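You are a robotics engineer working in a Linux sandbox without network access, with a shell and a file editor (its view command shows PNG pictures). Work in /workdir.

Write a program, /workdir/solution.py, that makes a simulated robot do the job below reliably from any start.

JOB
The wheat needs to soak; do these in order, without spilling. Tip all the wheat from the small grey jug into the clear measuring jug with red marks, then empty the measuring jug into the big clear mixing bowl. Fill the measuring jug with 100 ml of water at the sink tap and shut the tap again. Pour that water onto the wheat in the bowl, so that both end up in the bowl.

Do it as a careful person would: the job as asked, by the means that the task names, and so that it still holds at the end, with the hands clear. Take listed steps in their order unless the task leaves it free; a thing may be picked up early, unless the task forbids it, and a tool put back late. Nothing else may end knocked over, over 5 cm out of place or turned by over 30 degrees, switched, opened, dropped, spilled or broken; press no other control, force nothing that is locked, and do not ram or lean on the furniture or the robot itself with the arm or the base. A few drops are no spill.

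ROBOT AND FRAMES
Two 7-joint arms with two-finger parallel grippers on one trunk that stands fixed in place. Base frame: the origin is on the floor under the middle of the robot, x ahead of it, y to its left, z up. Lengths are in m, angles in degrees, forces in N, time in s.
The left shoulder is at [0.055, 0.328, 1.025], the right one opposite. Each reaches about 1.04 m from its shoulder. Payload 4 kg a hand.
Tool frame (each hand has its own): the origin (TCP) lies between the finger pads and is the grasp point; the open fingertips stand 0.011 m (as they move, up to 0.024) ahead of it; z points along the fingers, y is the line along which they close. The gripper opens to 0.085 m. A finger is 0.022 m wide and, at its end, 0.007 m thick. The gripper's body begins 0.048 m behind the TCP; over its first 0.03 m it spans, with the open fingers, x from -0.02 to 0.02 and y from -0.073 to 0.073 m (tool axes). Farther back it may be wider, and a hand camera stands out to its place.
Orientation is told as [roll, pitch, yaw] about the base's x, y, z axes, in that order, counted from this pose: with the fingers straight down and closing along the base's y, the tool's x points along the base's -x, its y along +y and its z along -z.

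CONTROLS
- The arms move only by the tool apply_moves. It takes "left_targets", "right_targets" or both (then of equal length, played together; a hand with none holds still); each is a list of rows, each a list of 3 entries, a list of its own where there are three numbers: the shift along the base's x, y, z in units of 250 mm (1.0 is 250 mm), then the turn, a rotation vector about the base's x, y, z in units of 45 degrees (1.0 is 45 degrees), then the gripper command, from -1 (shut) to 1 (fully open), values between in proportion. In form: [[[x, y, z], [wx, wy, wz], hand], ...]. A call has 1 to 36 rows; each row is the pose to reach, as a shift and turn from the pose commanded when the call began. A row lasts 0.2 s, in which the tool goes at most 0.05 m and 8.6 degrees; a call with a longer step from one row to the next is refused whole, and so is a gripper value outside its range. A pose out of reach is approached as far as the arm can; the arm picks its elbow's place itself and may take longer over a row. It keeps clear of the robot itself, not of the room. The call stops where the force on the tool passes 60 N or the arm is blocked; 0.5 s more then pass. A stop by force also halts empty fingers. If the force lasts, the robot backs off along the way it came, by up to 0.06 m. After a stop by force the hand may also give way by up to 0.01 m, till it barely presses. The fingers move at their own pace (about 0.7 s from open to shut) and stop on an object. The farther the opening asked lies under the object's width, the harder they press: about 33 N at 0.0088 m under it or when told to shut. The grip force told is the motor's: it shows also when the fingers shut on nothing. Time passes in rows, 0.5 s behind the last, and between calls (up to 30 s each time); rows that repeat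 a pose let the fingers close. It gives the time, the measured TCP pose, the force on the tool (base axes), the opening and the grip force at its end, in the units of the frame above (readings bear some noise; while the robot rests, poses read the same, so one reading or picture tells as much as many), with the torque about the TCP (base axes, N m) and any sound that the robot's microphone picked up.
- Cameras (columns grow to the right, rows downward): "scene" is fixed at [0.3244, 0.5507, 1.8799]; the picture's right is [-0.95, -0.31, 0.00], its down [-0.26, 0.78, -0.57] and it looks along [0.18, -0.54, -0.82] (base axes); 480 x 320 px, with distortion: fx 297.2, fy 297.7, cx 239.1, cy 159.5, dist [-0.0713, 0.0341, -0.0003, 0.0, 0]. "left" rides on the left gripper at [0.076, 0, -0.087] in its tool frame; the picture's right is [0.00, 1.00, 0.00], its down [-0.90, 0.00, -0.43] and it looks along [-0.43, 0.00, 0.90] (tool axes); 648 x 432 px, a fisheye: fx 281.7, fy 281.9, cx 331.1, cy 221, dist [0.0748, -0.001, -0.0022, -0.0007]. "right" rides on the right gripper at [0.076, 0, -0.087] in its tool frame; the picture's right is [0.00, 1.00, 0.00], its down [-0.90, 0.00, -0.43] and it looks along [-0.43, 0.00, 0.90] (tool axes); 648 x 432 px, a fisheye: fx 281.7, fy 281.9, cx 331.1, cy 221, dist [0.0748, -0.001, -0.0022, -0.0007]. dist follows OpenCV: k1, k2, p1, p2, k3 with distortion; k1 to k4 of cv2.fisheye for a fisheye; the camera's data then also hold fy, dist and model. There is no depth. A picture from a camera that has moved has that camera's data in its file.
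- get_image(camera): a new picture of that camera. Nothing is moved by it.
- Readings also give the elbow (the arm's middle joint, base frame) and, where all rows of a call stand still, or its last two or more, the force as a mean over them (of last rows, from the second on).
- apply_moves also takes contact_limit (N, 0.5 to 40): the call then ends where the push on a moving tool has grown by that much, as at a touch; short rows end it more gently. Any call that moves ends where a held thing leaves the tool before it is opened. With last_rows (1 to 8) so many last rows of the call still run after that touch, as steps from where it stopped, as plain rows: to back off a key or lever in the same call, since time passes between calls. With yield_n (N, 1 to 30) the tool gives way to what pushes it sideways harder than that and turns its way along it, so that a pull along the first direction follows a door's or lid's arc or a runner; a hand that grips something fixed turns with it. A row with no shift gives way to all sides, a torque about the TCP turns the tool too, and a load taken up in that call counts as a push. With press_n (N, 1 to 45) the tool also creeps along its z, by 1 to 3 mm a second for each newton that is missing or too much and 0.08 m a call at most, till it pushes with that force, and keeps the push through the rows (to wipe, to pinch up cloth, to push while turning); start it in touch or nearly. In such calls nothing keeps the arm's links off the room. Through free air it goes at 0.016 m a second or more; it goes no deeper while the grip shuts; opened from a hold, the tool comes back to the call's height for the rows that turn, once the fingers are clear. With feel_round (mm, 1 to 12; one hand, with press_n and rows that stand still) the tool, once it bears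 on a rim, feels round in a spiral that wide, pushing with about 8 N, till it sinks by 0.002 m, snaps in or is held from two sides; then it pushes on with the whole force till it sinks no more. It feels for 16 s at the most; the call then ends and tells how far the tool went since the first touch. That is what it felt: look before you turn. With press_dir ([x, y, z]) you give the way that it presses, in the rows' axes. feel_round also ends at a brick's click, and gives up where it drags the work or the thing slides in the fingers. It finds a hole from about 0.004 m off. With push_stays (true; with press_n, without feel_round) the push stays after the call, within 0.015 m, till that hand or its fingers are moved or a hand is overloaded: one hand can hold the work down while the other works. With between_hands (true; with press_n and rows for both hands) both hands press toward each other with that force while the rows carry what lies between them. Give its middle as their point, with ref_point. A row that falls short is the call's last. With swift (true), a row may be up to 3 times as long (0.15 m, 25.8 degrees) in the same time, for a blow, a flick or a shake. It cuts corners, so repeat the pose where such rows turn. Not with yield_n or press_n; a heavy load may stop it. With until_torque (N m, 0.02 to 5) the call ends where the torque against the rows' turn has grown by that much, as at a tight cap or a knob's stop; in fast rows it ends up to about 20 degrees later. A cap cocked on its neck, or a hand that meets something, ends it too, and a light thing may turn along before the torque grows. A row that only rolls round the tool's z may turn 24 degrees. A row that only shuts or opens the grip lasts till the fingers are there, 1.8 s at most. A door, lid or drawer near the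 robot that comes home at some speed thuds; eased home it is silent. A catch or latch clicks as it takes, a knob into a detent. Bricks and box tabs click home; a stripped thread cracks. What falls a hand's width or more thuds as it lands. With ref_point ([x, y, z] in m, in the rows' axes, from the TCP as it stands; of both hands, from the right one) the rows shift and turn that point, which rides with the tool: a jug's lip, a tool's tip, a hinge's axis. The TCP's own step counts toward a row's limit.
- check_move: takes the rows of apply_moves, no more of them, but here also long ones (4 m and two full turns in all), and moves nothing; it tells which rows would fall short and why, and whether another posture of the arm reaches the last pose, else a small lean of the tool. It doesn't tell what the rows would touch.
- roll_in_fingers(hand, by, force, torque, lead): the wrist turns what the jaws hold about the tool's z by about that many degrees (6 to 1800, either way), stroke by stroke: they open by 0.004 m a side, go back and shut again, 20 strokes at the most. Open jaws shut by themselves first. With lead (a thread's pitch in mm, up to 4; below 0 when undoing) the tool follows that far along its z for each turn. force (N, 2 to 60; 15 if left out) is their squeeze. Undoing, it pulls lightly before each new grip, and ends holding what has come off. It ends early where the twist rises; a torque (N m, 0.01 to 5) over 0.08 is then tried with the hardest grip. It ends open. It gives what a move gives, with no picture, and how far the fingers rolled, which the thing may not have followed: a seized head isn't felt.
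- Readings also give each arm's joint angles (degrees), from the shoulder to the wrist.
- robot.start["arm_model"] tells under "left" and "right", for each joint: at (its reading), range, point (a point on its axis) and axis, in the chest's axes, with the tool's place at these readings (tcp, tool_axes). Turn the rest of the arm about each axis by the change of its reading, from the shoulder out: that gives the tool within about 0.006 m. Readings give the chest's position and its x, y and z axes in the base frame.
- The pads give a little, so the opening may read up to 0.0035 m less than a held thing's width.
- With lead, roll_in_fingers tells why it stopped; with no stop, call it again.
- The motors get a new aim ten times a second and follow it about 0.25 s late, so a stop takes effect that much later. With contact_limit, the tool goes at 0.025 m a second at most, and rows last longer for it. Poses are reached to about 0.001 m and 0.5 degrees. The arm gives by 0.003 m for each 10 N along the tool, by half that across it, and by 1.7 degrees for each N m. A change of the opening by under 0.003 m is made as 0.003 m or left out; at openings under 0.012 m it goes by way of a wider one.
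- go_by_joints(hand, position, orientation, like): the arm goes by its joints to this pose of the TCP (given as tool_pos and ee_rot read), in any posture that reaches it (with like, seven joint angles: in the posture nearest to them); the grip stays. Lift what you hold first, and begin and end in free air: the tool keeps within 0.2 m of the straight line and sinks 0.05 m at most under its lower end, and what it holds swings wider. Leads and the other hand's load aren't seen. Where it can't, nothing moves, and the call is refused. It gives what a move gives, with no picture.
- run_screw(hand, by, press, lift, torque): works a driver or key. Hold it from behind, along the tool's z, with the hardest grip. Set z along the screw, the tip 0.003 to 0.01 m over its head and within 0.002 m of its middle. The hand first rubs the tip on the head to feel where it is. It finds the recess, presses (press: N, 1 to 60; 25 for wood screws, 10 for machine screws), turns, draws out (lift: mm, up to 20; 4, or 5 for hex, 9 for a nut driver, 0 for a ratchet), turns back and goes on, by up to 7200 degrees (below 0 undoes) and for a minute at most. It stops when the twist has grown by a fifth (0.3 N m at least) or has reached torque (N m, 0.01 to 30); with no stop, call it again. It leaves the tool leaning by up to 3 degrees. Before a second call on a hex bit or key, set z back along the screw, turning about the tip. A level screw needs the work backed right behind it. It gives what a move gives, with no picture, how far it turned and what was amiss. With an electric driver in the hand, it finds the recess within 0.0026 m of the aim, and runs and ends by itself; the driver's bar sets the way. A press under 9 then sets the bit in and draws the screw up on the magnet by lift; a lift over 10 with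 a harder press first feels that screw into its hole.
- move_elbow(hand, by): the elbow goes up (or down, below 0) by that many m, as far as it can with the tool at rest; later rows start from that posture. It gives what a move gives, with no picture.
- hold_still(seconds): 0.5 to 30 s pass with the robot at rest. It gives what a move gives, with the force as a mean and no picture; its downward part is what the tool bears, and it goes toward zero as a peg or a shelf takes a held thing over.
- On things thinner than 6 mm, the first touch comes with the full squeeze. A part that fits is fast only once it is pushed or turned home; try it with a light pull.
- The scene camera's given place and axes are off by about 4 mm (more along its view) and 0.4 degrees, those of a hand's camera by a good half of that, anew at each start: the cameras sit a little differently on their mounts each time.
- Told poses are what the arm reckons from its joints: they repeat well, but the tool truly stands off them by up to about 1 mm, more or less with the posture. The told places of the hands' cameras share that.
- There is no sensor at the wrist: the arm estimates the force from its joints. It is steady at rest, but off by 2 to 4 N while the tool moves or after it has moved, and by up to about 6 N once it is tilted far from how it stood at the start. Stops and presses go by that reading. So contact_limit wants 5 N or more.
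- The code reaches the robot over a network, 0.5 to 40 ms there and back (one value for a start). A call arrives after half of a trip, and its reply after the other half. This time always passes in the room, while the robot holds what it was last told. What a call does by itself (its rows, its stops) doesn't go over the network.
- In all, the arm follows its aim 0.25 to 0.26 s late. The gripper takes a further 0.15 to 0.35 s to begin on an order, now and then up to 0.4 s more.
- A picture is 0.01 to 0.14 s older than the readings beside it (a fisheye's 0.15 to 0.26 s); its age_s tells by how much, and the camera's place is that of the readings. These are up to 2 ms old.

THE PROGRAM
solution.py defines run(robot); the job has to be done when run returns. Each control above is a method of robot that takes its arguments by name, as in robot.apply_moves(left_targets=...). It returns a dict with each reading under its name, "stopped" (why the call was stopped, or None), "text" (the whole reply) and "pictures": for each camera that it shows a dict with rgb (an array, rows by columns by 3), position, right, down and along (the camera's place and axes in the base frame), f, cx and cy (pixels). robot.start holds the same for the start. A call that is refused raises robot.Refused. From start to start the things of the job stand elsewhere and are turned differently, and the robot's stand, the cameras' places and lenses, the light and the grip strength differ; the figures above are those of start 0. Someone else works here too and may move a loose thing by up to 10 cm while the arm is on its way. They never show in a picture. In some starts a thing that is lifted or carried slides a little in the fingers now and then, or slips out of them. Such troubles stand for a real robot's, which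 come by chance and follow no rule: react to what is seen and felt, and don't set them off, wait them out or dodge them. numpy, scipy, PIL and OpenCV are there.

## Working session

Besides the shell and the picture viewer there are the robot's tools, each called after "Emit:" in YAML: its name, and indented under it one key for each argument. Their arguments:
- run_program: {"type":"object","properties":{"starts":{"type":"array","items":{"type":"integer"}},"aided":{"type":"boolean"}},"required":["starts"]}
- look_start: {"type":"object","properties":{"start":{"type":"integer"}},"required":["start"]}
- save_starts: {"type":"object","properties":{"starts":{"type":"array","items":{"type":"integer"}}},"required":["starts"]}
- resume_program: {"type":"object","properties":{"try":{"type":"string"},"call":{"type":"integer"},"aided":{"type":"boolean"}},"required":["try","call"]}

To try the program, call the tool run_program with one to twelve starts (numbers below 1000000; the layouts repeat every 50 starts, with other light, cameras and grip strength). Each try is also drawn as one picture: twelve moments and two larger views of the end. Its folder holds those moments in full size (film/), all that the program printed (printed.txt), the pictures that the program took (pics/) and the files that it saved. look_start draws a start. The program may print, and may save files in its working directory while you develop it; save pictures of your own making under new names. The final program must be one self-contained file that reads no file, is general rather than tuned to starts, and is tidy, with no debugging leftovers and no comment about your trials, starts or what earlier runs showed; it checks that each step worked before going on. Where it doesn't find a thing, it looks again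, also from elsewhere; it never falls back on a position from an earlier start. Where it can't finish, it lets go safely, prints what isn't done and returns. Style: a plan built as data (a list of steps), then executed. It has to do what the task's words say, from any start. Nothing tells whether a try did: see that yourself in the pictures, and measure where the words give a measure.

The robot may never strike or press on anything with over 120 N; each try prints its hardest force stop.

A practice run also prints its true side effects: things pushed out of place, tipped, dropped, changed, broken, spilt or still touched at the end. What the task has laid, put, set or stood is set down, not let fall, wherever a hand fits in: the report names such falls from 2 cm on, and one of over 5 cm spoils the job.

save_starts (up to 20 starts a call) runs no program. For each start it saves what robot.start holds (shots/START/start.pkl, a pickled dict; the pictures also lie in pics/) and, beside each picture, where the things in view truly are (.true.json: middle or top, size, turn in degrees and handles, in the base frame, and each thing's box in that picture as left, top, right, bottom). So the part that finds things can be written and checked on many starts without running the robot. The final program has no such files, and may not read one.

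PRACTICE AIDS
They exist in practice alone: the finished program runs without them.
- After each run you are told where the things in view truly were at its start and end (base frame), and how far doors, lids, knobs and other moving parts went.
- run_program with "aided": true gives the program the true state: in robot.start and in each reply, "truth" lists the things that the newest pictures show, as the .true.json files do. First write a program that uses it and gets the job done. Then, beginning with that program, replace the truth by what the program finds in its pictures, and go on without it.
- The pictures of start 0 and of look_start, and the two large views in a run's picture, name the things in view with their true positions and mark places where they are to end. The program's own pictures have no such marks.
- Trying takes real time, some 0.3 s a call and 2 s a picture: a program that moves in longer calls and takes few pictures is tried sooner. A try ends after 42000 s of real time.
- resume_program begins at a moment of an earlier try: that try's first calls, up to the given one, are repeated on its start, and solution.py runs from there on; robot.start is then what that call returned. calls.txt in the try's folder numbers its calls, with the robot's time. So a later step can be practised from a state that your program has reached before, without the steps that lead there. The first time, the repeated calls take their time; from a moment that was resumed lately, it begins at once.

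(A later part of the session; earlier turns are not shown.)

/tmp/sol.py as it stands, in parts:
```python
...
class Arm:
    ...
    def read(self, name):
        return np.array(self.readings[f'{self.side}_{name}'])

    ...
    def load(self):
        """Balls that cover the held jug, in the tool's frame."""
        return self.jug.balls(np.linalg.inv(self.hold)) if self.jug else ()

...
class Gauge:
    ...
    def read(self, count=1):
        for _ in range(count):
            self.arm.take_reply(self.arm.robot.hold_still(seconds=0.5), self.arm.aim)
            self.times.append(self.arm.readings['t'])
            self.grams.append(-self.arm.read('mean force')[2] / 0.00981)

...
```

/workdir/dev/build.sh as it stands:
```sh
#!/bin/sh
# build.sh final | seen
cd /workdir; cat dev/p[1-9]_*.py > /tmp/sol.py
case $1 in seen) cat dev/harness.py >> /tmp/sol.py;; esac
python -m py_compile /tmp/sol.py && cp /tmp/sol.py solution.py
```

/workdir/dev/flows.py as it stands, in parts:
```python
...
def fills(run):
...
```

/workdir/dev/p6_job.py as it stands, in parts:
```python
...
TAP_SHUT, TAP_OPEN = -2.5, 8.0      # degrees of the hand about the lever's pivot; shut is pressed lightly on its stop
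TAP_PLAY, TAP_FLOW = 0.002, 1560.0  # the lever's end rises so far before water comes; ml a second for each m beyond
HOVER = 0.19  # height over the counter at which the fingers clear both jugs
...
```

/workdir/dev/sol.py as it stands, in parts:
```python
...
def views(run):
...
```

View /tmp/a.png

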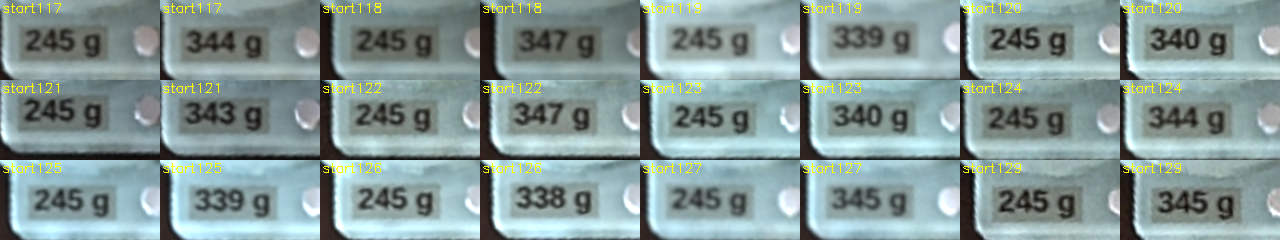

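```bash
cd /workdir/dev; cat > water.py <<'E'
import sys; sys.path.insert(0,'/workdir/dev')
from flows import *
ML={'022_start117':99,'022_start118':102,'022_start119':94,'022_start120':95,'022_start121':98,'022_start122':102,'022_start123':95,'022_start124':99,'022_start125':94,'022_start126':93,'022_start127':100,'022_start129':100,
'020_start102':102,'020_start103':99,'020_start105':101,'020_start107':98,'020_start108':101,'020_start109':94,'020_start111':101,'020_start113':111,'020_start114':100,'020_start116':104}
exec(open('/workdir/dev/water_more.txt').read())
rows=[]
for run,ml in ML.items():
    lev=[f[3][0] for f in pickle.load(open(f'/workdir/runs/{run}/views.pkl','rb'))[1] if f[0]=='lever' and f[3]]
    c=fills(run)[0]; z0=c[0][2]['right_tool_pos'][2]; i=[k for k,e in enumerate(c) if e[1]][2]
    zs=[e[2]['right_tool_pos'][2]-z0 for e in c[1:i]]
    T=c[i][2]['t']-c[1][2]['t']; dz=np.mean(zs)*1000
    r0,r1=c[0][2],c[1][2]; dx=(r1['right_tool_pos'][0]-r0['right_tool_pos'][0])*1000
    dp=r1['right_ee_rot'][1]-r0['right_ee_rot'][1]
    dF=np.array(r1['right_ft_force'])-r0['right_ft_force']; dT=np.array(r1['right_torque'])-r0['right_torque']
    zend=(c[-1][2]['right_tool_pos'][2]-z0)*1000
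    print(run,ml,'z0 %.4f'%z0,'dz',np.round(np.array(zs)*1000,1),'zend %.1f'%zend,'lever',lev[:1],'T %.2f'%T,'model %.1f'%(1.56*(dz-2)*T),'bylever %.1f'%(2.32*(lev[0]-1.05)*T),'w',r0['right_gripper_width'],'x %.3f dx %.1f'%(r0['right_tool_pos'][0],dx),'dF',dF.round(1),'dT',dT.round(2),'rows',c[1][1],c[i][1])
    rows.append((ml,dz,T,lev[0]))
E
touch water_more.txt; python water.py
```

```text
022_start117 99 z0 1.0544 dz [12.5 12.5 12.5 12.5 12.5] zend 0.0 lever [8.1] T 6.00 model 98.3 bylever 98.1 w 0.0096 x 0.811 dx 4.9 dF [-4.9  0.  -2.9] dT [ 0.09 -0.83 -0.16] rows 3 7
022_start118 102 z0 1.0537 dz [12.5 12.5 12.6 12.6 12.6] zend -0.2 lever [8.1] T 6.30 model 103.8 bylever 103.0 w 0.0093 x 0.909 dx 4.5 dF [-7.  -2.9 -3.7] dT [-0.14 -1.03 -0.15] rows 3 5
022_start119 94 z0 1.0563 dz [12.5 12.5 12.5 12.5 12.5] zend 0.2 lever [7.7] T 6.00 model 98.3 bylever 92.6 w 0.0092 x 0.811 dx 4.6 dF [-3.7  0.1 -0.9] dT [-0.16 -0.88  0.5 ] rows 3 7
022_start120 95 z0 1.0538 dz [12.2 12.3 12.4 12.4 12.5] zend 0.2 lever [7.7] T 6.20 model 100.2 bylever 95.7 w 0.0097 x 0.811 dx 4.1 dF [-0.5  0.7 -4.5] dT [-0.25 -1.16 -0.05] rows 3 8
022_start121 98 z0 1.0550 dz [12.  12.1 12.1 12.1 12.1] zend 0.0 lever [7.7] T 6.40 model 100.6 bylever 98.7 w 0.0091 x 0.912 dx 4.1 dF [-6.8 -2.3 -2.7] dT [-0.19 -0.79 -0.3 ] rows 3 6
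022_start122 102 z0 1.0547 dz [12.4 12.3 12.3 12.3 12.3] zend 0.0 lever [7.9] T 6.40 model 103.0 bylever 101.7 w 0.0097 x 0.813 dx 4.3 dF [-3.5 -0.1 -1.8] dT [ 0.05 -0.92  0.29] rows 3 8
022_start123 95 z0 1.0538 dz [12.6 12.7 12.7 12.8 12.8] zend 0.0 lever [8.0] T 6.00 model 100.3 bylever 96.7 w 0.0096 x 0.811 dx 4.3 dF [-2.  -0.4 -3. ] dT [-0.05 -0.82  0.08] rows 3 7
022_start124 99 z0 1.0547 dz [12.  11.9 11.9 11.9 11.9 11.9] zend -0.2 lever [7.7] T 6.40 model 99.0 bylever 98.7 w 0.0093 x 0.812 dx 4.4 dF [-0.2  3.4 -4.4] dT [-0.18 -0.86 -0.07] rows 3 4
022_start125 94 z0 1.0561 dz [12.1 12.1 12.2 12.2 12.2 12.2] zend 0.1 lever [7.6] T 6.20 model 98.3 bylever 94.2 w 0.0092 x 0.761 dx 4.0 dF [-3.7  1.9 -4.2] dT [ 0.01 -1.31 -0.13] rows 3 3
022_start126 93 z0 1.0549 dz [12.6 12.5 12.5 12.5 12.5] zend 0.3 lever [7.8] T 5.90 model 96.8 bylever 92.4 w 0.0093 x 0.812 dx 4.3 dF [-2.2 -0.4 -2.7] dT [ 0.17 -0.85  0.  ] rows 3 7
022_start127 100 z0 1.0555 dz [12.1 12.  12.  12.  12.  12. ] zend 0.2 lever [7.7] T 6.40 model 100.0 bylever 98.7 w 0.0092 x 0.763 dx 4.2 dF [-2.3 -0.8 -3. ] dT [-0.1  -0.84 -0.11] rows 3 4
022_start129 100 z0 1.0544 dz [12.5 12.5 12.5 12.5 12.5] zend 0.1 lever [8.1] T 6.10 model 99.9 bylever 99.8 w 0.0094 x 0.811 dx 4.6 dF [-3.2  0.8 -2.5] dT [-0.01 -0.83  0.02] rows 3 7
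020_start102 102 z0 1.0539 dz [12.1 12.1 12.1 12.1 12.2 12.2] zend 0.2 lever [7.8] T 6.40 model 101.2 bylever 100.2 w 0.0088 x 0.812 dx 4.2 dF [-0.3  3.  -2.3] dT [-0.13 -0.32 -0.23] rows 3 4
020_start103 99 z0 1.0553 dz [11.7 11.7 11.7 11.7 11.8] zend 0.0 lever [7.5] T 6.60 model 100.1 bylever 98.8 w 0.0087 x 0.911 dx 4.0 dF [-8.  -2.3 -2.7] dT [-0.04 -0.6  -0.3 ] rows 3 7
020_start105 101 z0 1.0553 dz [11.9 11.8 11.8 11.8 11.8 11.8] zend 0.0 lever [7.7] T 6.50 model 99.5 bylever 100.3 w 0.0088 x 0.813 dx 4.2 dF [-1.5  3.5 -3.5] dT [-0.12 -0.48 -0.2 ] rows 3 4
020_start107 98 z0 1.0534 dz [12.3 12.3 12.4 12.5 12.5] zend 0.0 lever [7.9] T 6.90 model 111.9 bylever 109.7 w 0.0089 x 0.810 dx 4.0 dF [-3.1 -0.1 -2.7] dT [ 0.23 -0.64  0.  ] rows 3 7
020_start108 101 z0 1.0528 dz [12.8 12.8 12.8 12.9 12.9] zend 0.0 lever [8.5] T 5.80 model 98.1 bylever 100.2 w 0.0089 x 0.812 dx 4.6 dF [-2.4 -0.7 -3.5] dT [ 0.45 -0.26 -0.16] rows 3 5
020_start109 94 z0 1.0549 dz [12.1 12.1 12.1 12.1 12.1] zend 0.1 lever [7.5] T 6.40 model 100.8 bylever 95.8 w 0.0088 x 0.810 dx 4.0 dF [-3.9  2.7 -2. ] dT [ 0.05 -0.63 -0.44] rows 3 8
020_start111 101 z0 1.0549 dz [11.7 11.7 11.7 11.7 11.7 11.7] zend -0.1 lever [7.6] T 6.70 model 101.4 bylever 101.8 w 0.0088 x 0.913 dx 4.1 dF [-2.8  0.6 -1.3] dT [-0.1  -0.39  0.18] rows 3 5
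020_start113 111 z0 1.0518 dz [13.5 13.5 13.7 13.7 13.7] zend -0.4 lever [9.6] T 5.50 model 99.7 bylever 109.1 w 0.0089 x 0.810 dx 5.1 dF [ 1.7  1.6 -9. ] dT [ 0.08 -0.42 -0.23] rows 3 4
020_start114 100 z0 1.0573 dz [11.6 11.6 11.6 11.5 11.6 11.6] zend -0.1 lever [7.5] T 6.60 model 98.7 bylever 98.8 w 0.0088 x 0.812 dx 3.9 dF [-0.8  1.1  0.8] dT [ 0.09 -0.32 -0.26] rows 3 5
020_start116 104 z0 1.0550 dz [10.9 10.9 11.  11.2 11.3 11.3] zend 0.0 lever [7.3] T 7.10 model 100.8 bylever 103.0 w 0.009 x 0.815 dx 3.9 dF [-3.5 -0.7 -0.8] dT [-0.3  -0.04 -0.34] rows 3 6
```

```bash
cd /workdir/dev; cat > /tmp/t.py <<'E'
import sys,glob; sys.path.insert(0,'/workdir/dev')
from flows import *
from scipy.spatial.transform import Rotation as R
import itertools
D=[]
for d in sorted(glob.glob('/workdir/runs/02[02]_*')):
    run=d.split('/')[-1]
    lev=[f[3][0] for f in pickle.load(open(f'{d}/views.pkl','rb'))[1] if f[0]=='lever' and f[3]]
    for c,l in zip(fills(run),lev):
        if run=='020_start113': continue
        r0,r1=c[0][2],c[3][2]; a=lambda r,k:np.array(r['right_'+k])
        dp=(a(r1,'tool_pos')-a(r0,'tool_pos'))*1000; rv=(R.from_euler('xyz',a(r1,'ee_rot'),degrees=True)*R.from_euler('xyz',a(r0,'ee_rot'),degrees=True).inv()).as_rotvec(degrees=True)
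        D.append(dict(l=l,new=run[:3]=='022',dz=dp[2],dx=dp[0],pitch=rv[1],roll=rv[0],dFz=a(r1,'ft_force')[2]-a(r0,'ft_force')[2],dFx=a(r1,'ft_force')[0]-a(r0,'ft_force')[0],dTy=a(r1,'torque')[1]-a(r0,'torque')[1],Ty0=a(r0,'torque')[1],Fz0=a(r0,'ft_force')[2],w0=1000*r0['right_gripper_width'],dw=1000*(r1['right_gripper_width']-r0['right_gripper_width']),z0=1000*a(r0,'tool_pos')[2]-1055))
        print(run,{k:round(float(v),2) for k,v in D[-1].items()},'res %.2f'%(l-0.675*dp[2]+0.37))
y=np.array([d['l'] for d in D]); keys=[k for k in D[0] if k!='l']; out=[]
for n in (1,2,3):
    for ks in itertools.combinations(keys,n):
        A=np.array([[d[k] for k in ks]+[1] for d in D],float); H=A@np.linalg.pinv(A); r=(y-H@y)/(1-np.diag(H)); out.append((np.sqrt(np.mean(r*r)),ks,np.linalg.lstsq(A,y,rcond=None)[0].round(3)))
for n in (1,2,3):
    for o in sorted([o for o in out if len(o[1])==n],key=lambda o:o[0])[:3]: print('%.3f'%o[0],*o[1:])
E
python /tmp/t.py | cut -c1-230 | sed "s/'//g"
```

```text
020_start102 {l: 7.8, new: 0.0, dz: 12.1, dx: 4.2, pitch: 8.63, roll: -0.24, dFz: -3.6, dFx: -0.8, dTy: -0.3, Ty0: 0.87, Fz0: 5.0, w0: 8.8, dw: 0.0, z0: -1.1} res 0.00
020_start103 {l: 7.5, new: 0.0, dz: 11.7, dx: 4.0, pitch: 8.59, roll: -0.32, dFz: -2.6, dFx: -7.0, dTy: -0.57, Ty0: 0.67, Fz0: 2.7, w0: 8.7, dw: 0.0, z0: 0.3} res -0.03
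020_start105 {l: 7.7, new: 0.0, dz: 11.8, dx: 4.2, pitch: 8.58, roll: -0.1, dFz: -4.4, dFx: -1.8, dTy: -0.58, Ty0: 0.44, Fz0: 3.6, w0: 8.8, dw: 0.0, z0: 0.3} res 0.10
020_start107 {l: 7.9, new: 0.0, dz: 12.4, dx: 4.1, pitch: 8.67, roll: -0.16, dFz: -4.5, dFx: -3.4, dTy: -0.55, Ty0: 1.06, Fz0: 5.6, w0: 8.9, dw: 0.0, z0: -1.6} res -0.10
020_start108 {l: 8.5, new: 0.0, dz: 12.8, dx: 4.6, pitch: 8.89, roll: -0.12, dFz: -4.1, dFx: 0.0, dTy: -0.21, Ty0: 1.21, Fz0: 4.4, w0: 8.9, dw: 0.0, z0: -2.2} res 0.23
020_start109 {l: 7.5, new: 0.0, dz: 12.1, dx: 4.0, pitch: 8.59, roll: -0.34, dFz: -2.1, dFx: -3.7, dTy: -0.61, Ty0: 0.32, Fz0: 1.4, w0: 8.8, dw: 0.0, z0: -0.1} res -0.30
020_start110 {l: 7.3, new: 0.0, dz: 11.3, dx: 3.9, pitch: 8.32, roll: -0.24, dFz: 0.0, dFx: -0.8, dTy: -0.41, Ty0: 0.0, Fz0: 3.1, w0: 8.8, dw: 0.0, z0: 1.4} res 0.04
020_start110 {l: 7.4, new: 0.0, dz: 11.6, dx: 3.9, pitch: 8.59, roll: -0.34, dFz: -0.2, dFx: -0.9, dTy: -0.46, Ty0: 0.03, Fz0: 3.0, w0: 8.8, dw: 0.0, z0: 1.2} res -0.06
020_start111 {l: 7.6, new: 0.0, dz: 11.7, dx: 4.1, pitch: 8.5, roll: -0.33, dFz: -2.3, dFx: -3.8, dTy: -0.45, Ty0: 0.27, Fz0: 0.2, w0: 8.8, dw: 0.0, z0: -0.1} res 0.07
020_start114 {l: 7.5, new: 0.0, dz: 11.6, dx: 3.9, pitch: 8.5, roll: -0.29, dFz: 1.0, dFx: -1.1, dTy: -0.38, Ty0: -0.17, Fz0: 1.1, w0: 8.8, dw: 0.0, z0: 2.3} res 0.04
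020_start116 {l: 7.3, new: 0.0, dz: 11.0, dx: 4.0, pitch: 8.5, roll: -0.27, dFz: -3.6, dFx: -3.6, dTy: 0.02, Ty0: -0.29, Fz0: 1.3, w0: 9.0, dw: 0.0, z0: 0.0} res 0.24
022_start117 {l: 8.1, new: 1.0, dz: 12.5, dx: 4.9, pitch: 9.58, roll: -0.32, dFz: -3.2, dFx: -5.0, dTy: -0.87, Ty0: -0.09, Fz0: -1.9, w0: 9.6, dw: -0.7, z0: -0.6} res 0.03
022_start118 {l: 8.1, new: 1.0, dz: 12.6, dx: 4.5, pitch: 9.63, roll: -0.42, dFz: -3.7, dFx: -7.8, dTy: -1.02, Ty0: 1.25, Fz0: 3.5, w0: 9.3, dw: -0.3, z0: -1.3} res -0.03
022_start119 {l: 7.7, new: 1.0, dz: 12.5, dx: 4.6, pitch: 8.98, roll: -0.18, dFz: -1.0, dFx: -4.6, dTy: -0.88, Ty0: 0.41, Fz0: 2.7, w0: 9.2, dw: -0.4, z0: 1.3} res -0.37
022_start120 {l: 7.7, new: 1.0, dz: 12.4, dx: 4.2, pitch: 9.26, roll: -0.27, dFz: -4.3, dFx: -1.5, dTy: -1.19, Ty0: 1.27, Fz0: 5.5, w0: 9.7, dw: -0.9, z0: -1.2} res -0.30
022_start121 {l: 7.7, new: 1.0, dz: 12.1, dx: 4.2, pitch: 9.17, roll: -0.24, dFz: -2.6, dFx: -6.7, dTy: -0.81, Ty0: 1.15, Fz0: 4.9, w0: 9.1, dw: -0.2, z0: 0.0} res -0.10
022_start122 {l: 7.9, new: 1.0, dz: 12.3, dx: 4.2, pitch: 9.39, roll: -0.24, dFz: -1.9, dFx: -3.8, dTy: -0.99, Ty0: 0.43, Fz0: 0.8, w0: 9.7, dw: -0.7, z0: -0.3} res -0.03
022_start123 {l: 8.0, new: 1.0, dz: 12.7, dx: 4.3, pitch: 9.43, roll: -0.13, dFz: -3.4, dFx: -1.8, dTy: -0.76, Ty0: 0.38, Fz0: 2.2, w0: 9.6, dw: -0.7, z0: -1.2} res -0.20
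022_start124 {l: 7.7, new: 1.0, dz: 11.9, dx: 4.3, pitch: 8.89, roll: -0.15, dFz: -4.5, dFx: -1.1, dTy: -0.95, Ty0: 0.43, Fz0: 3.7, w0: 9.3, dw: -0.6, z0: -0.3} res 0.04
022_start125 {l: 7.6, new: 1.0, dz: 12.2, dx: 4.0, pitch: 8.82, roll: -0.3, dFz: -4.1, dFx: -3.8, dTy: -1.31, Ty0: 1.6, Fz0: 5.1, w0: 9.2, dw: -0.5, z0: 1.1} res -0.26
022_start126 {l: 7.8, new: 1.0, dz: 12.5, dx: 4.3, pitch: 8.91, roll: -0.35, dFz: -2.4, dFx: -2.0, dTy: -1.0, Ty0: 0.02, Fz0: -2.1, w0: 9.3, dw: -0.3, z0: -0.1} res -0.27
022_start127 {l: 7.7, new: 1.0, dz: 12.0, dx: 4.2, pitch: 9.08, roll: -0.19, dFz: -3.2, dFx: -2.2, dTy: -0.82, Ty0: 0.62, Fz0: 4.2, w0: 9.2, dw: -0.4, z0: 0.5} res -0.03
022_start129 {l: 8.1, new: 1.0, dz: 12.5, dx: 4.6, pitch: 9.08, roll: -0.18, dFz: -2.3, dFx: -3.0, dTy: -0.82, Ty0: 0.8, Fz0: 3.4, w0: 9.4, dw: -0.4, z0: -0.6} res 0.03
0.163 (dz,) [0.527 1.364]
0.194 (dx,) [0.875 4.045]
0.214 (z0,) [-0.195  7.724]
0.141 (dz, dTy) [0.644 0.309 0.161]
0.145 (dz, z0) [ 0.399 -0.091  2.903]
0.145 (dz, dx) [0.356 0.422 1.654]
0.128 (dz, dx, dTy) [0.484 0.36  0.272 0.551]
0.136 (dz, dx, z0) [ 0.255  0.384 -0.083  3.032]
0.137 (dz, dFz, dTy) [ 0.61  -0.03   0.315  0.493]
```

```bash
cd /workdir; sed -i 's/^TAP_PLAY, TAP_FLOW = 0.002, 1560.0  #/TAP_PLAY, TAP_FLOW = 0.00225, 1560.0  #/' dev/p6_job.py; grep -n '^TAP_' dev/p6_job.py; grep -l slipped runs/*/printed.txt; dev/build.sh seen
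```

```text
6:TAP_SHUT, TAP_OPEN = -2.5, 8.0      # degrees of the hand about the lever's pivot; shut is pressed lightly on its stop
7:TAP_PLAY, TAP_FLOW = 0.00225, 1560.0  # the lever's end rises so far before water comes; ml a second for each m beyond
```

Emit:
run_program:
  starts: [131,132,133,134,135,136,137,138,139,140,141,142]
  aided: true

```text
start 131: the program ran to its end; ended at 446 s after 194 calls; force stops 0; side effects: none; picture: runs/023_start131/film.png
truly, at the start (base frame, m): wheat cup middle [0.509, -0.283, 0.941], turned -94.0 degrees; measuring jug middle [0.483, -0.085, 0.975], turned -86.0 degrees; weighing bowl middle [0.76, -0.1, 0.996], turned -90.0 degrees; dishwasher start button middle [0.382, -0.4, 0.771], slid to -0.0 (shut 0.0, open 0.002); kettle switch middle [0.704, -0.261, 0.941], turned to 0.0 degrees (shut 0.0, open 14.0); dishwasher program dial middle [0.373, -0.15, 0.777], turned to 0.0 degrees (shut 0.0, open 240.0); tare button middle [0.664, -0.145, 0.926], slid to -0.0 (shut 0.0, open 0.003); kettle lid middle [0.779, -0.342, 1.118], turned to -0.0 degrees (shut 0.0, open 82.0); kettle middle [0.752, -0.348, 1.017], turned -165.0 degrees
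truly, at the end (base frame, m): wheat cup middle [0.479, -0.341, 0.941], turned -47.0 degrees; measuring jug middle [0.491, -0.137, 0.975], turned 37.0 degrees; weighing bowl middle [0.76, -0.1, 0.996], turned -90.0 degrees; kettle lid middle [0.779, -0.342, 1.118], turned to -0.0 degrees (shut 0.0, open 82.0); postcard middle [0.635, -0.085, 1.6], turned -90.0 degrees; kettle switch middle [0.704, -0.261, 0.941], turned to 0.0 degrees (shut 0.0, open 14.0); right lower cupboard flap middle [0.639, 0.353, 1.636], turned to 0.0 degrees (shut 0.0, open 85.0); tare button middle [0.664, -0.145, 0.926], slid to -0.0 (shut 0.0, open 0.003)
truly, parts that move: dishwasher start button slides from 0 (shut) to 2 (open) mm: -0 at the start, -0 to -0 on the way, -0 at the end; kettle switch turns from 0 (shut) to 14 (open) degrees: 0 at the start, 0 to 0 on the way, 0 at the end; dishwasher program dial turns from 0 (shut) to 240 (open) degrees: 0 at the start, 0 to 0 on the way, 0 at the end; tare button slides from 0 (shut) to 3 (open) mm: -0 at the start, -0 to -0 on the way, -0 at the end; kettle lid turns from 0 (shut) to 82 (open) degrees: -0 at the start, -0 to -0 on the way, -0 at the end; right lower cupboard flap turns from 0 (shut) to 85 (open) degrees: 0 at the start, 0 to 0 on the way, 0 at the end; washer lid turns from 0 (shut) to 95 (open) degrees: -0 at the start, -0 to -0 on the way, -0 at the end; kitchen tap spout turns from -15 (shut) to 55 (open) degrees: -0 at the start, -0.4 to -0 on the way, -0 at the end

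start 132: the program ran to its end; ended at 424 s after 185 calls; force stops 0; side effects: none; picture: runs/023_start132/film.png
truly, at the start (base frame, m): wheat cup middle [0.482, -0.372, 0.941], turned 173.0 degrees; measuring jug middle [0.487, -0.156, 0.975], turned 84.0 degrees; weighing bowl middle [0.71, -0.2, 0.996], turned -90.0 degrees; tare button middle [0.614, -0.245, 0.926], slid to -0.0 (shut 0.0, open 0.003); kettle switch middle [0.654, -0.361, 0.941], turned to 0.0 degrees (shut 0.0, open 14.0); dishwasher program dial middle [0.323, -0.25, 0.777], turned to 0.0 degrees (shut 0.0, open 240.0); kettle lid middle [0.729, -0.442, 1.118], turned to -0.0 degrees (shut 0.0, open 82.0); kettle middle [0.702, -0.448, 1.017], turned -165.0 degrees; dishwasher start button middle [0.332, -0.5, 0.771], slid to -0.0 (shut 0.0, open 0.002); dishwasher power button middle [0.332, -0.15, 0.771], slid to -0.0 (shut 0.0, open 0.002); kitchen scale middle [0.699, -0.202, 0.917], turned -82.0 degrees; kettle base middle [0.732, -0.44, 0.914], turned -165.0 degrees; lunch plate middle [0.63, 0.31, 0.768], turned -111.0 degrees
truly, at the end (base frame, m): wheat cup middle [0.431, -0.439, 0.941], turned -46.0 degrees; measuring jug middle [0.454, -0.239, 0.975], turned 42.0 degrees; weighing bowl middle [0.71, -0.2, 0.996], turned -90.0 degrees; kettle lid middle [0.729, -0.442, 1.118], turned to -0.0 degrees (shut 0.0, open 82.0); kettle switch middle [0.654, -0.361, 0.941], turned to 0.0 degrees (shut 0.0, open 14.0); right lower cupboard flap middle [0.589, 0.253, 1.636], turned to 0.0 degrees (shut 0.0, open 85.0); tare button middle [0.614, -0.245, 0.926], slid to -0.0 (shut 0.0, open 0.003)
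truly, parts that move: tare button slides from 0 (shut) to 3 (open) mm: -0 at the start, -0 to -0 on the way, -0 at the end; kettle switch turns from 0 (shut) to 14 (open) degrees: 0 at the start, 0 to 0 on the way, 0 at the end; dishwasher program dial turns from 0 (shut) to 240 (open) degrees: 0 at the start, 0 to 0 on the way, 0 at the end; kettle lid turns from 0 (shut) to 82 (open) degrees: -0 at the start, -0 to -0 on the way, -0 at the end; dishwasher start button slides from 0 (shut) to 2 (open) mm: -0 at the start, -0 to -0 on the way, -0 at the end; dishwasher power button slides from 0 (shut) to 2 (open) mm: -0 at the start, -0 to -0 on the way, -0 at the end; right lower cupboard flap turns from 0 (shut) to 85 (open) degrees: 0 at the start, 0 to 0 on the way, 0 at the end; washer lid turns from 0 (shut) to 95 (open) degrees: -0 at the start, -0 to -0 on the way, -0 at the end

start 133: the program ran to its end; ended at 409 s after 177 calls; force stops 0; side effects: none; picture: runs/023_start133/film.png
truly, at the start (base frame, m): wheat cup middle [0.461, -0.312, 0.941], turned 73.0 degrees; measuring jug middle [0.486, -0.05, 0.975], turned 178.0 degrees; weighing bowl middle [0.76, -0.1, 0.996], turned -90.0 degrees; dishwasher start button middle [0.382, -0.4, 0.771], slid to -0.0 (shut 0.0, open 0.002); kettle switch middle [0.704, -0.261, 0.941], turned to 0.0 degrees (shut 0.0, open 14.0); dishwasher program dial middle [0.373, -0.15, 0.777], turned to 0.0 degrees (shut 0.0, open 240.0); tare button middle [0.664, -0.145, 0.926], slid to -0.0 (shut 0.0, open 0.003); kettle lid middle [0.779, -0.342, 1.118], turned to -0.0 degrees (shut 0.0, open 82.0); kettle middle [0.752, -0.348, 1.017], turned -165.0 degrees
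truly, at the end (base frame, m): wheat cup middle [0.483, -0.341, 0.941], turned -47.0 degrees; measuring jug middle [0.5, -0.141, 0.975], turned 39.0 degrees; weighing bowl middle [0.76, -0.1, 0.996], turned -90.0 degrees; kettle lid middle [0.779, -0.342, 1.118], turned to -0.0 degrees (shut 0.0, open 82.0); postcard middle [0.635, -0.085, 1.6], turned -90.0 degrees; kettle switch middle [0.704, -0.261, 0.941], turned to 0.0 degrees (shut 0.0, open 14.0); right lower cupboard flap middle [0.639, 0.353, 1.636], turned to 0.0 degrees (shut 0.0, open 85.0); tare button middle [0.664, -0.145, 0.926], slid to -0.0 (shut 0.0, open 0.003)
truly, parts that move: dishwasher start button slides from 0 (shut) to 2 (open) mm: -0 at the start, -0 to -0 on the way, -0 at the end; kettle switch turns from 0 (shut) to 14 (open) degrees: 0 at the start, 0 to 0 on the way, 0 at the end; dishwasher program dial turns from 0 (shut) to 240 (open) degrees: 0 at the start, 0 to 0 on the way, 0 at the end; tare button slides from 0 (shut) to 3 (open) mm: -0 at the start, -0 to -0 on the way, -0 at the end; kettle lid turns from 0 (shut) to 82 (open) degrees: -0 at the start, -0 to -0 on the way, -0 at the end; right lower cupboard flap turns from 0 (shut) to 85 (open) degrees: 0 at the start, 0 to 0 on the way, 0 at the end; washer lid turns from 0 (shut) to 95 (open) degrees: -0 at the start, -0 to -0 on the way, -0 at the end; toaster lever slides from 0 (shut) to 70 (open) mm: -0 at the start, -0 to -0 on the way, -0 at the end

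start 134: the program ran to its end; ended at 421 s after 184 calls; force stops 0; side effects: none; picture: runs/023_start134/film.png
truly, at the start (base frame, m): wheat cup middle [0.537, -0.42, 0.941], turned 103.0 degrees; measuring jug middle [0.46, -0.231, 0.975], turned 112.0 degrees; weighing bowl middle [0.76, -0.2, 0.996], turned -90.0 degrees; dishwasher start button middle [0.382, -0.5, 0.771], slid to -0.0 (shut 0.0, open 0.002); blue door handle middle [0.212, -1.004, 1.04], turned to -0.0 degrees (shut 0.0, open 40.0)
truly, at the end (base frame, m): wheat cup middle [0.483, -0.441, 0.941], turned -47.0 degrees; measuring jug middle [0.503, -0.242, 0.975], turned 42.0 degrees; weighing bowl middle [0.76, -0.2, 0.996], turned -90.0 degrees; kettle lid middle [0.779, -0.442, 1.118], turned to -0.0 degrees (shut 0.0, open 82.0); postcard middle [0.635, -0.185, 1.6], turned -90.0 degrees; kettle switch middle [0.704, -0.361, 0.941], turned to 0.0 degrees (shut 0.0, open 14.0); right lower cupboard flap middle [0.639, 0.253, 1.636], turned to 0.0 degrees (shut 0.0, open 85.0); tare button middle [0.664, -0.245, 0.926], slid to -0.0 (shut 0.0, open 0.003)
truly, parts that move: dishwasher start button slides from 0 (shut) to 2 (open) mm: -0 at the start, -0 to -0 on the way, -0 at the end; blue door handle turns from 0 (shut) to 40 (open) degrees: -0 at the start, -0 to -0 on the way, -0 at the end; kettle lid turns from 0 (shut) to 82 (open) degrees: -0 at the start, -0 to -0 on the way, -0 at the end; kettle switch turns from 0 (shut) to 14 (open) degrees: 0 at the start, 0 to 0 on the way, 0 at the end; tare button slides from 0 (shut) to 3 (open) mm: -0 at the start, -0 to -0 on the way, -0 at the end; right lower cupboard flap turns from 0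 (shut) to 85 (open) degrees: 0 at the start, 0 to 0 on the way, 0 at the end; dishwasher program dial turns from 0 (shut) to 240 (open) degrees: 0 at the start, 0 to 0 on the way, 0 at the end; washer lid turns from 0 (shut) to 95 (open) degrees: -0 at the start, -0 to -0 on the way, -0 at the end

start 135: the program ran to its end; ended at 397 s after 174 calls; force stops 0; side effects: none; picture: runs/023_start135/film.png
truly, at the start (base frame, m): wheat cup middle [0.547, -0.389, 0.941], turned -99.0 degrees; measuring jug middle [0.557, -0.104, 0.975], turned 92.0 degrees; weighing bowl middle [0.86, -0.1, 0.996], turned -90.0 degrees; dishwasher start button middle [0.482, -0.4, 0.771], slid to -0.0 (shut 0.0, open 0.002); dishwasher program dial middle [0.473, -0.15, 0.777], turned to 0.0 degrees (shut 0.0, open 240.0)
truly, at the end (base frame, m): wheat cup middle [0.58, -0.341, 0.941], turned -47.0 degrees; measuring jug middle [0.6, -0.143, 0.975], turned 41.0 degrees; weighing bowl middle [0.86, -0.1, 0.996], turned -90.0 degrees; kettle lid middle [0.879, -0.342, 1.118], turned to -0.0 degrees (shut 0.0, open 82.0); postcard middle [0.735, -0.085, 1.6], turned -90.0 degrees; kettle switch middle [0.804, -0.261, 0.941], turned to 0.0 degrees (shut 0.0, open 14.0); right lower cupboard flap middle [0.739, 0.353, 1.636], turned to 0.0 degrees (shut 0.0, open 85.0); tare button middle [0.764, -0.145, 0.926], slid to -0.0 (shut 0.0, open 0.003)
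truly, parts that move: dishwasher start button slides from 0 (shut) to 2 (open) mm: -0 at the start, -0 to -0 on the way, -0 at the end; dishwasher program dial turns from 0 (shut) to 240 (open) degrees: 0 at the start, 0 to 0 on the way, 0 at the end; kettle lid turns from 0 (shut) to 82 (open) degrees: -0 at the start, -0 to -0 on the way, -0 at the end; kettle switch turns from 0 (shut) to 14 (open) degrees: 0 at the start, 0 to 0 on the way, 0 at the end; tare button slides from 0 (shut) to 3 (open) mm: -0 at the start, -0 to -0 on the way, -0 at the end; right lower cupboard flap turns from 0 (shut) to 85 (open) degrees: 0 at the start, 0 to 0 on the way, 0 at the end; toaster lever slides from 0 (shut) to 70 (open) mm: -0 at the start, -0 to -0 on the way, -0 at the end; washer lid turns from 0 (shut) to 95 (open) degrees: -0 at the start, -0 to -0 on the way, -0 at the end

start 136: the program ran to its end; ended at 407 s after 182 calls; force stops 0; side effects: none; picture: runs/023_start136/film.png
truly, at the start (base frame, m): wheat cup middle [0.55, -0.35, 0.941], turned -81.0 degrees; measuring jug middle [0.608, -0.113, 0.975], turned -7.0 degrees; weighing bowl middle [0.86, -0.1, 0.996], turned -90.0 degrees; dishwasher start button middle [0.482, -0.4, 0.771], slid to -0.0 (shut 0.0, open 0.002); dishwasher program dial middle [0.473, -0.15, 0.777], turned to 0.0 degrees (shut 0.0, open 240.0)
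truly, at the end (base frame, m): wheat cup middle [0.577, -0.339, 0.941], turned -47.0 degrees; measuring jug middle [0.587, -0.134, 0.975], turned 41.0 degrees; weighing bowl middle [0.86, -0.1, 0.996], turned -90.0 degrees; kettle lid middle [0.879, -0.342, 1.118], turned to -0.0 degrees (shut 0.0, open 82.0); postcard middle [0.735, -0.085, 1.6], turned -90.0 degrees; kettle switch middle [0.804, -0.261, 0.941], turned to 0.0 degrees (shut 0.0, open 14.0); right lower cupboard flap middle [0.739, 0.353, 1.636], turned to 0.0 degrees (shut 0.0, open 85.0); tare button middle [0.764, -0.145, 0.926], slid to -0.0 (shut 0.0, open 0.003)
truly, parts that move: dishwasher start button slides from 0 (shut) to 2 (open) mm: -0 at the start, -0 to -0 on the way, -0 at the end; dishwasher program dial turns from 0 (shut) to 240 (open) degrees: 0 at the start, 0 to 0 on the way, 0 at the end; kettle lid turns from 0 (shut) to 82 (open) degrees: -0 at the start, -0 to -0 on the way, -0 at the end; kettle switch turns from 0 (shut) to 14 (open) degrees: 0 at the start, 0 to 0 on the way, 0 at the end; tare button slides from 0 (shut) to 3 (open) mm: -0 at the start, -0 to -0 on the way, -0 at the end; right lower cupboard flap turns from 0 (shut) to 85 (open) degrees: 0 at the start, 0 to 0 on the way, 0 at the end; washer lid turns from 0 (shut) to 95 (open) degrees: -0 at the start, -0 to -0 on the way, -0 at the end; toaster lever slides from 0 (shut) to 70 (open) mm: -0 at the start, -0 to -0 on the way, -0 at the end

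start 137: the program ran to its end; ended at 404 s after 181 calls; force stops 0; side effects: none; picture: runs/023_start137/film.png
truly, at the start (base frame, m): wheat cup middle [0.438, -0.252, 0.941], turned 173.0 degrees; measuring jug middle [0.484, -0.064, 0.975], turned 124.0 degrees; weighing bowl middle [0.76, -0.1, 0.996], turned -90.0 degrees; dishwasher start button middle [0.382, -0.4, 0.771], slid to -0.0 (shut 0.0, open 0.002); kettle switch middle [0.704, -0.261, 0.941], turned to 0.0 degrees (shut 0.0, open 14.0); dishwasher program dial middle [0.373, -0.15, 0.777], turned to 0.0 degrees (shut 0.0, open 240.0); tare button middle [0.664, -0.145, 0.926], slid to -0.0 (shut 0.0, open 0.003); kettle lid middle [0.779, -0.342, 1.118], turned to -0.0 degrees (shut 0.0, open 82.0); kettle middle [0.752, -0.348, 1.017], turned -165.0 degrees
truly, at the end (base frame, m): wheat cup middle [0.479, -0.344, 0.941], turned -44.0 degrees; measuring jug middle [0.488, -0.138, 0.975], turned 39.0 degrees; weighing bowl middle [0.76, -0.1, 0.996], turned -90.0 degrees; kettle lid middle [0.779, -0.342, 1.118], turned to -0.0 degrees (shut 0.0, open 82.0); kettle switch middle [0.704, -0.261, 0.941], turned to 0.0 degrees (shut 0.0, open 14.0); postcard middle [0.635, -0.085, 1.6], turned -90.0 degrees; right lower cupboard flap middle [0.639, 0.353, 1.636], turned to 0.0 degrees (shut 0.0, open 85.0); tare button middle [0.664, -0.145, 0.926], slid to -0.0 (shut 0.0, open 0.003)
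truly, parts that move: dishwasher start button slides from 0 (shut) to 2 (open) mm: -0 at the start, -0 to -0 on the way, -0 at the end; kettle switch turns from 0 (shut) to 14 (open) degrees: 0 at the start, 0 to 0 on the way, 0 at the end; dishwasher program dial turns from 0 (shut) to 240 (open) degrees: 0 at the start, 0 to 0 on the way, 0 at the end; tare button slides from 0 (shut) to 3 (open) mm: -0 at the start, -0 to -0 on the way, -0 at the end; kettle lid turns from 0 (shut) to 82 (open) degrees: -0 at the start, -0 to -0 on the way, -0 at the end; right lower cupboard flap turns from 0 (shut) to 85 (open) degrees: 0 at the start, 0 to 0 on the way, 0 at the end; washer lid turns from 0 (shut) to 95 (open) degrees: -0 at the start, -0 to -0 on the way, -0 at the end; kitchen tap spout turns from -15 (shut) to 55 (open) degrees: -0 at the start, -0.6 to -0 on the way, -0.3 at the end

start 138: the program ran to its end; ended at 399 s after 174 calls; force stops 0; side effects: none; picture: runs/023_start138/film.png
truly, at the start (base frame, m): wheat cup middle [0.54, -0.452, 0.941], turned -123.0 degrees; measuring jug middle [0.479, -0.125, 0.975], turned 178.0 degrees; weighing bowl middle [0.76, -0.2, 0.996], turned -90.0 degrees; dishwasher start button middle [0.382, -0.5, 0.771], slid to -0.0 (shut 0.0, open 0.002); blue door handle middle [0.212, -1.004, 1.04], turned to -0.0 degrees (shut 0.0, open 40.0); toaster cancel button middle [0.496, -0.85, 0.881], slid to -0.0 (shut 0.0, open 0.002)
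truly, at the end (base frame, m): wheat cup middle [0.481, -0.44, 0.941], turned -47.0 degrees; measuring jug middle [0.5, -0.24, 0.975], turned 39.0 degrees; weighing bowl middle [0.76, -0.2, 0.996], turned -90.0 degrees; kettle lid middle [0.779, -0.442, 1.118], turned to -0.0 degrees (shut 0.0, open 82.0); kettle switch middle [0.704, -0.361, 0.941], turned to 0.0 degrees (shut 0.0, open 14.0); postcard middle [0.635, -0.185, 1.6], turned -90.0 degrees; right lower cupboard flap middle [0.639, 0.253, 1.636], turned to 0.0 degrees (shut 0.0, open 85.0); tare button middle [0.664, -0.245, 0.926], slid to -0.0 (shut 0.0, open 0.003)
truly, parts that move: dishwasher start button slides from 0 (shut) to 2 (open) mm: -0 at the start, -0 to -0 on the way, -0 at the end; blue door handle turns from 0 (shut) to 40 (open) degrees: -0 at the start, -0 to -0 on the way, -0 at the end; toaster cancel button slides from 0 (shut) to 2 (open) mm: -0 at the start, -0 to -0 on the way, -0 at the end; kettle lid turns from 0 (shut) to 82 (open) degrees: -0 at the start, -0 to -0 on the way, -0 at the end; kettle switch turns from 0 (shut) to 14 (open) degrees: 0 at the start, 0 to 0 on the way, 0 at the end; tare button slides from 0 (shut) to 3 (open) mm: -0 at the start, -0 to -0 on the way, -0 at the end; right lower cupboard flap turns from 0 (shut) to 85 (open) degrees: 0 at the start, 0 to 0 on the way, 0 at the end; dishwasher program dial turns from 0 (shut) to 240 (open) degrees: 0 at the start, 0 to 0 on the way, 0 at the end

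start 139: the program ran to its end; ended at 422 s after 183 calls; force stops 0; side effects: none; picture: runs/023_start139/film.png
truly, at the start (base frame, m): wheat cup middle [0.511, -0.265, 0.941], turned -97.0 degrees; measuring jug middle [0.491, -0.052, 0.975], turned 34.0 degrees; weighing bowl middle [0.76, -0.1, 0.996], turned -90.0 degrees; dishwasher start button middle [0.382, -0.4, 0.771], slid to -0.0 (shut 0.0, open 0.002); kettle switch middle [0.704, -0.261, 0.941], turned to 0.0 degrees (shut 0.0, open 14.0); dishwasher program dial middle [0.373, -0.15, 0.777], turned to 0.0 degrees (shut 0.0, open 240.0); tare button middle [0.664, -0.145, 0.926], slid to -0.0 (shut 0.0, open 0.003); kettle lid middle [0.779, -0.342, 1.118], turned to -0.0 degrees (shut 0.0, open 82.0); kettle middle [0.752, -0.348, 1.017], turned -165.0 degrees
truly, at the end (base frame, m): wheat cup middle [0.482, -0.337, 0.941], turned -51.0 degrees; measuring jug middle [0.493, -0.141, 0.975], turned 34.0 degrees; weighing bowl middle [0.76, -0.1, 0.996], turned -90.0 degrees; kettle lid middle [0.779, -0.342, 1.118], turned to -0.0 degrees (shut 0.0, open 82.0); kettle switch middle [0.704, -0.261, 0.941], turned to 0.0 degrees (shut 0.0, open 14.0); right lower cupboard flap middle [0.639, 0.353, 1.636], turned to 0.0 degrees (shut 0.0, open 85.0); tare button middle [0.664, -0.145, 0.926], slid to -0.0 (shut 0.0, open 0.003)
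truly, parts that move: dishwasher start button slides from 0 (shut) to 2 (open) mm: -0 at the start, -0 to -0 on the way, -0 at the end; kettle switch turns from 0 (shut) to 14 (open) degrees: 0 at the start, 0 to 0 on the way, 0 at the end; dishwasher program dial turns from 0 (shut) to 240 (open) degrees: 0 at the start, 0 to 0 on the way, 0 at the end; tare button slides from 0 (shut) to 3 (open) mm: -0 at the start, -0 to -0 on the way, -0 at the end; kettle lid turns from 0 (shut) to 82 (open) degrees: -0 at the start, -0 to -0 on the way, -0 at the end; right lower cupboard flap turns from 0 (shut) to 85 (open) degrees: 0 at the start, 0 to 0 on the way, 0 at the end; washer lid turns from 0 (shut) to 95 (open) degrees: -0 at the start, -0 to -0 on the way, -0 at the end; kitchen tap spout turns from -15 (shut) to 55 (open) degrees: -0 at the start, -0.2 to -0 on the way, -0.1 at the end

start 140: the program ran to its end; ended at 418 s after 183 calls; force stops 0; side effects: none; picture: runs/023_start140/film.png
truly, at the start (base frame, m): wheat cup middle [0.408, -0.403, 0.941], turned -86.0 degrees; measuring jug middle [0.432, -0.158, 0.975], turned 143.0 degrees; weighing bowl middle [0.71, -0.15, 0.996], turned -90.0 degrees; kettle switch middle [0.654, -0.311, 0.941], turned to 0.0 degrees (shut 0.0, open 14.0); tare button middle [0.614, -0.195, 0.926], slid to -0.0 (shut 0.0, open 0.003); kettle lid middle [0.729, -0.392, 1.118], turned to -0.0 degrees (shut 0.0, open 82.0); kettle middle [0.702, -0.398, 1.017], turned -165.0 degrees; dishwasher start button middle [0.332, -0.45, 0.771], slid to -0.0 (shut 0.0, open 0.002); dishwasher program dial middle [0.323, -0.2, 0.777], turned to 0.0 degrees (shut 0.0, open 240.0); kettle base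 middle [0.732, -0.39, 0.914], turned -165.0 degrees; dishwasher power button middle [0.332, -0.1, 0.771], slid to -0.0 (shut 0.0, open 0.002); kitchen scale middle [0.699, -0.152, 0.917], turned -82.0 degrees; kitchen tap spout middle [0.775, 0.205, 1.009], turned to -0.0 degrees (shut -15.0, open 55.0); lunch plate middle [0.63, 0.36, 0.768], turned -111.0 degrees
truly, at the end (base frame, m): wheat cup middle [0.426, -0.4, 0.941], turned -70.0 degrees; measuring jug middle [0.454, -0.191, 0.975], turned 43.0 degrees; weighing bowl middle [0.71, -0.15, 0.996], turned -90.0 degrees; kettle lid middle [0.729, -0.392, 1.118], turned to -0.0 degrees (shut 0.0, open 82.0); kettle switch middle [0.654, -0.311, 0.941], turned to 0.0 degrees (shut 0.0, open 14.0); right lower cupboard flap middle [0.589, 0.303, 1.636], turned to 0.0 degrees (shut 0.0, open 85.0); tare button middle [0.614, -0.195, 0.926], slid to -0.0 (shut 0.0, open 0.003)
truly, parts that move: kettle switch turns from 0 (shut) to 14 (open) degrees: 0 at the start, 0 to 0 on the way, 0 at the end; tare button slides from 0 (shut) to 3 (open) mm: -0 at the start, -0 to -0 on the way, -0 at the end; kettle lid turns from 0 (shut) to 82 (open) degrees: -0 at the start, -0 to -0 on the way, -0 at the end; dishwasher start button slides from 0 (shut) to 2 (open) mm: -0 at the start, -0 to -0 on the way, -0 at the end; dishwasher program dial turns from 0 (shut) to 240 (open) degrees: 0 at the start, 0 to 0 on the way, 0 at the end; dishwasher power button slides from 0 (shut) to 2 (open) mm: -0 at the start, -0 to -0 on the way, -0 at the end; kitchen tap spout turns from -15 (shut) to 55 (open) degrees: -0 at the start, -0.3 to 0.3 on the way, 0.3 at the end; right lower cupboard flap turns from 0 (shut) to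 85 (open) degrees: 0 at the start, 0 to 0 on the way, 0 at the end

start 141: the program ran to its end; ended at 394 s after 177 calls; force stops 0; side effects: none; picture: runs/023_start141/film.png
truly, at the start (base frame, m): wheat cup middle [0.426, -0.414, 0.941], turned -85.0 degrees; measuring jug middle [0.485, -0.04, 0.975], turned -11.0 degrees; weighing bowl middle [0.76, -0.1, 0.996], turned -90.0 degrees; dishwasher start button middle [0.382, -0.4, 0.771], slid to -0.0 (shut 0.0, open 0.002); kettle switch middle [0.704, -0.261, 0.941], turned to 0.0 degrees (shut 0.0, open 14.0); dishwasher program dial middle [0.373, -0.15, 0.777], turned to 0.0 degrees (shut 0.0, open 240.0); tare button middle [0.664, -0.145, 0.926], slid to -0.0 (shut 0.0, open 0.003); kettle lid middle [0.779, -0.342, 1.118], turned to -0.0 degrees (shut 0.0, open 82.0); kettle middle [0.752, -0.348, 1.017], turned -165.0 degrees
truly, at the end (base frame, m): wheat cup middle [0.481, -0.338, 0.941], turned -46.0 degrees; measuring jug middle [0.503, -0.138, 0.975], turned 42.0 degrees; weighing bowl middle [0.76, -0.1, 0.996], turned -90.0 degrees; kettle lid middle [0.779, -0.342, 1.118], turned to -0.0 degrees (shut 0.0, open 82.0); postcard middle [0.635, -0.085, 1.6], turned -90.0 degrees; kettle switch middle [0.704, -0.261, 0.941], turned to 0.0 degrees (shut 0.0, open 14.0); right lower cupboard flap middle [0.639, 0.353, 1.636], turned to 0.0 degrees (shut 0.0, open 85.0); tare button middle [0.664, -0.145, 0.926], slid to -0.0 (shut 0.0, open 0.003)
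truly, parts that move: dishwasher start button slides from 0 (shut) to 2 (open) mm: -0 at the start, -0 to -0 on the way, -0 at the end; kettle switch turns from 0 (shut) to 14 (open) degrees: 0 at the start, 0 to 0 on the way, 0 at the end; dishwasher program dial turns from 0 (shut) to 240 (open) degrees: 0 at the start, 0 to 0 on the way, 0 at the end; tare button slides from 0 (shut) to 3 (open) mm: -0 at the start, -0 to -0 on the way, -0 at the end; kettle lid turns from 0 (shut) to 82 (open) degrees: -0 at the start, -0 to -0 on the way, -0 at the end; right lower cupboard flap turns from 0 (shut) to 85 (open) degrees: 0 at the start, 0 to 0 on the way, 0 at the end; kitchen tap spout turns from -15 (shut) to 55 (open) degrees: -0 at the start, -0.3 to -0 on the way, -0.2 at the end; washer lid turns from 0 (shut) to 95 (open) degrees: -0 at the start, -0 to -0 on the way, -0 at the end

start 142: the program ran to its end; ended at 474 s after 211 calls; force stops 0; side effects: none; picture: runs/023_start142/film.png
truly, at the start (base frame, m): wheat cup middle [0.435, -0.377, 0.941], turned -33.0 degrees; measuring jug middle [0.45, -0.223, 0.975], turned -170.0 degrees; weighing bowl middle [0.76, -0.2, 0.996], turned -90.0 degrees; dishwasher program dial middle [0.373, -0.25, 0.777], turned to 0.0 degrees (shut 0.0, open 240.0); tare button middle [0.664, -0.245, 0.926], slid to -0.0 (shut 0.0, open 0.003); kettle switch middle [0.704, -0.361, 0.941], turned to 0.0 degrees (shut 0.0, open 14.0); dishwasher start button middle [0.382, -0.5, 0.771], slid to -0.0 (shut 0.0, open 0.002); dishwasher power button middle [0.382, -0.15, 0.771], slid to -0.0 (shut 0.0, open 0.002); kettle lid middle [0.779, -0.442, 1.118], turned to -0.0 degrees (shut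 0.0, open 82.0); kettle middle [0.752, -0.448, 1.017], turned -165.0 degrees
truly, at the end (base frame, m): wheat cup middle [0.479, -0.439, 0.941], turned -47.0 degrees; measuring jug middle [0.497, -0.243, 0.975], turned 42.0 degrees; weighing bowl middle [0.76, -0.2, 0.996], turned -90.0 degrees; kettle lid middle [0.779, -0.442, 1.118], turned to -0.0 degrees (shut 0.0, open 82.0); kettle switch middle [0.704, -0.361, 0.941], turned to 0.0 degrees (shut 0.0, open 14.0); right lower cupboard flap middle [0.639, 0.253, 1.636], turned to 0.0 degrees (shut 0.0, open 85.0); tare button middle [0.664, -0.245, 0.926], slid to -0.0 (shut 0.0, open 0.003)
truly, parts that move: dishwasher program dial turns from 0 (shut) to 240 (open) degrees: 0 at the start, 0 to 0 on the way, 0 at the end; tare button slides from 0 (shut) to 3 (open) mm: -0 at the start, -0 to -0 on the way, -0 at the end; kettle switch turns from 0 (shut) to 14 (open) degrees: 0 at the start, 0 to 0 on the way, 0 at the end; dishwasher start button slides from 0 (shut) to 2 (open) mm: -0 at the start, -0 to -0 on the way, -0 at the end; dishwasher power button slides from 0 (shut) to 2 (open) mm: -0 at the start, -0 to -0 on the way, -0 at the end; kettle lid turns from 0 (shut) to 82 (open) degrees: -0 at the start, -0 to -0 on the way, -0 at the end; right lower cupboard flap turns from 0 (shut) to 85 (open) degrees: 0 at the start, 0 to 0 on the way, 0 at the end; washer lid turns from 0 (shut) to 95 (open) degrees: -0 at the start, -0 to -0 on the way, -0 at the end
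```

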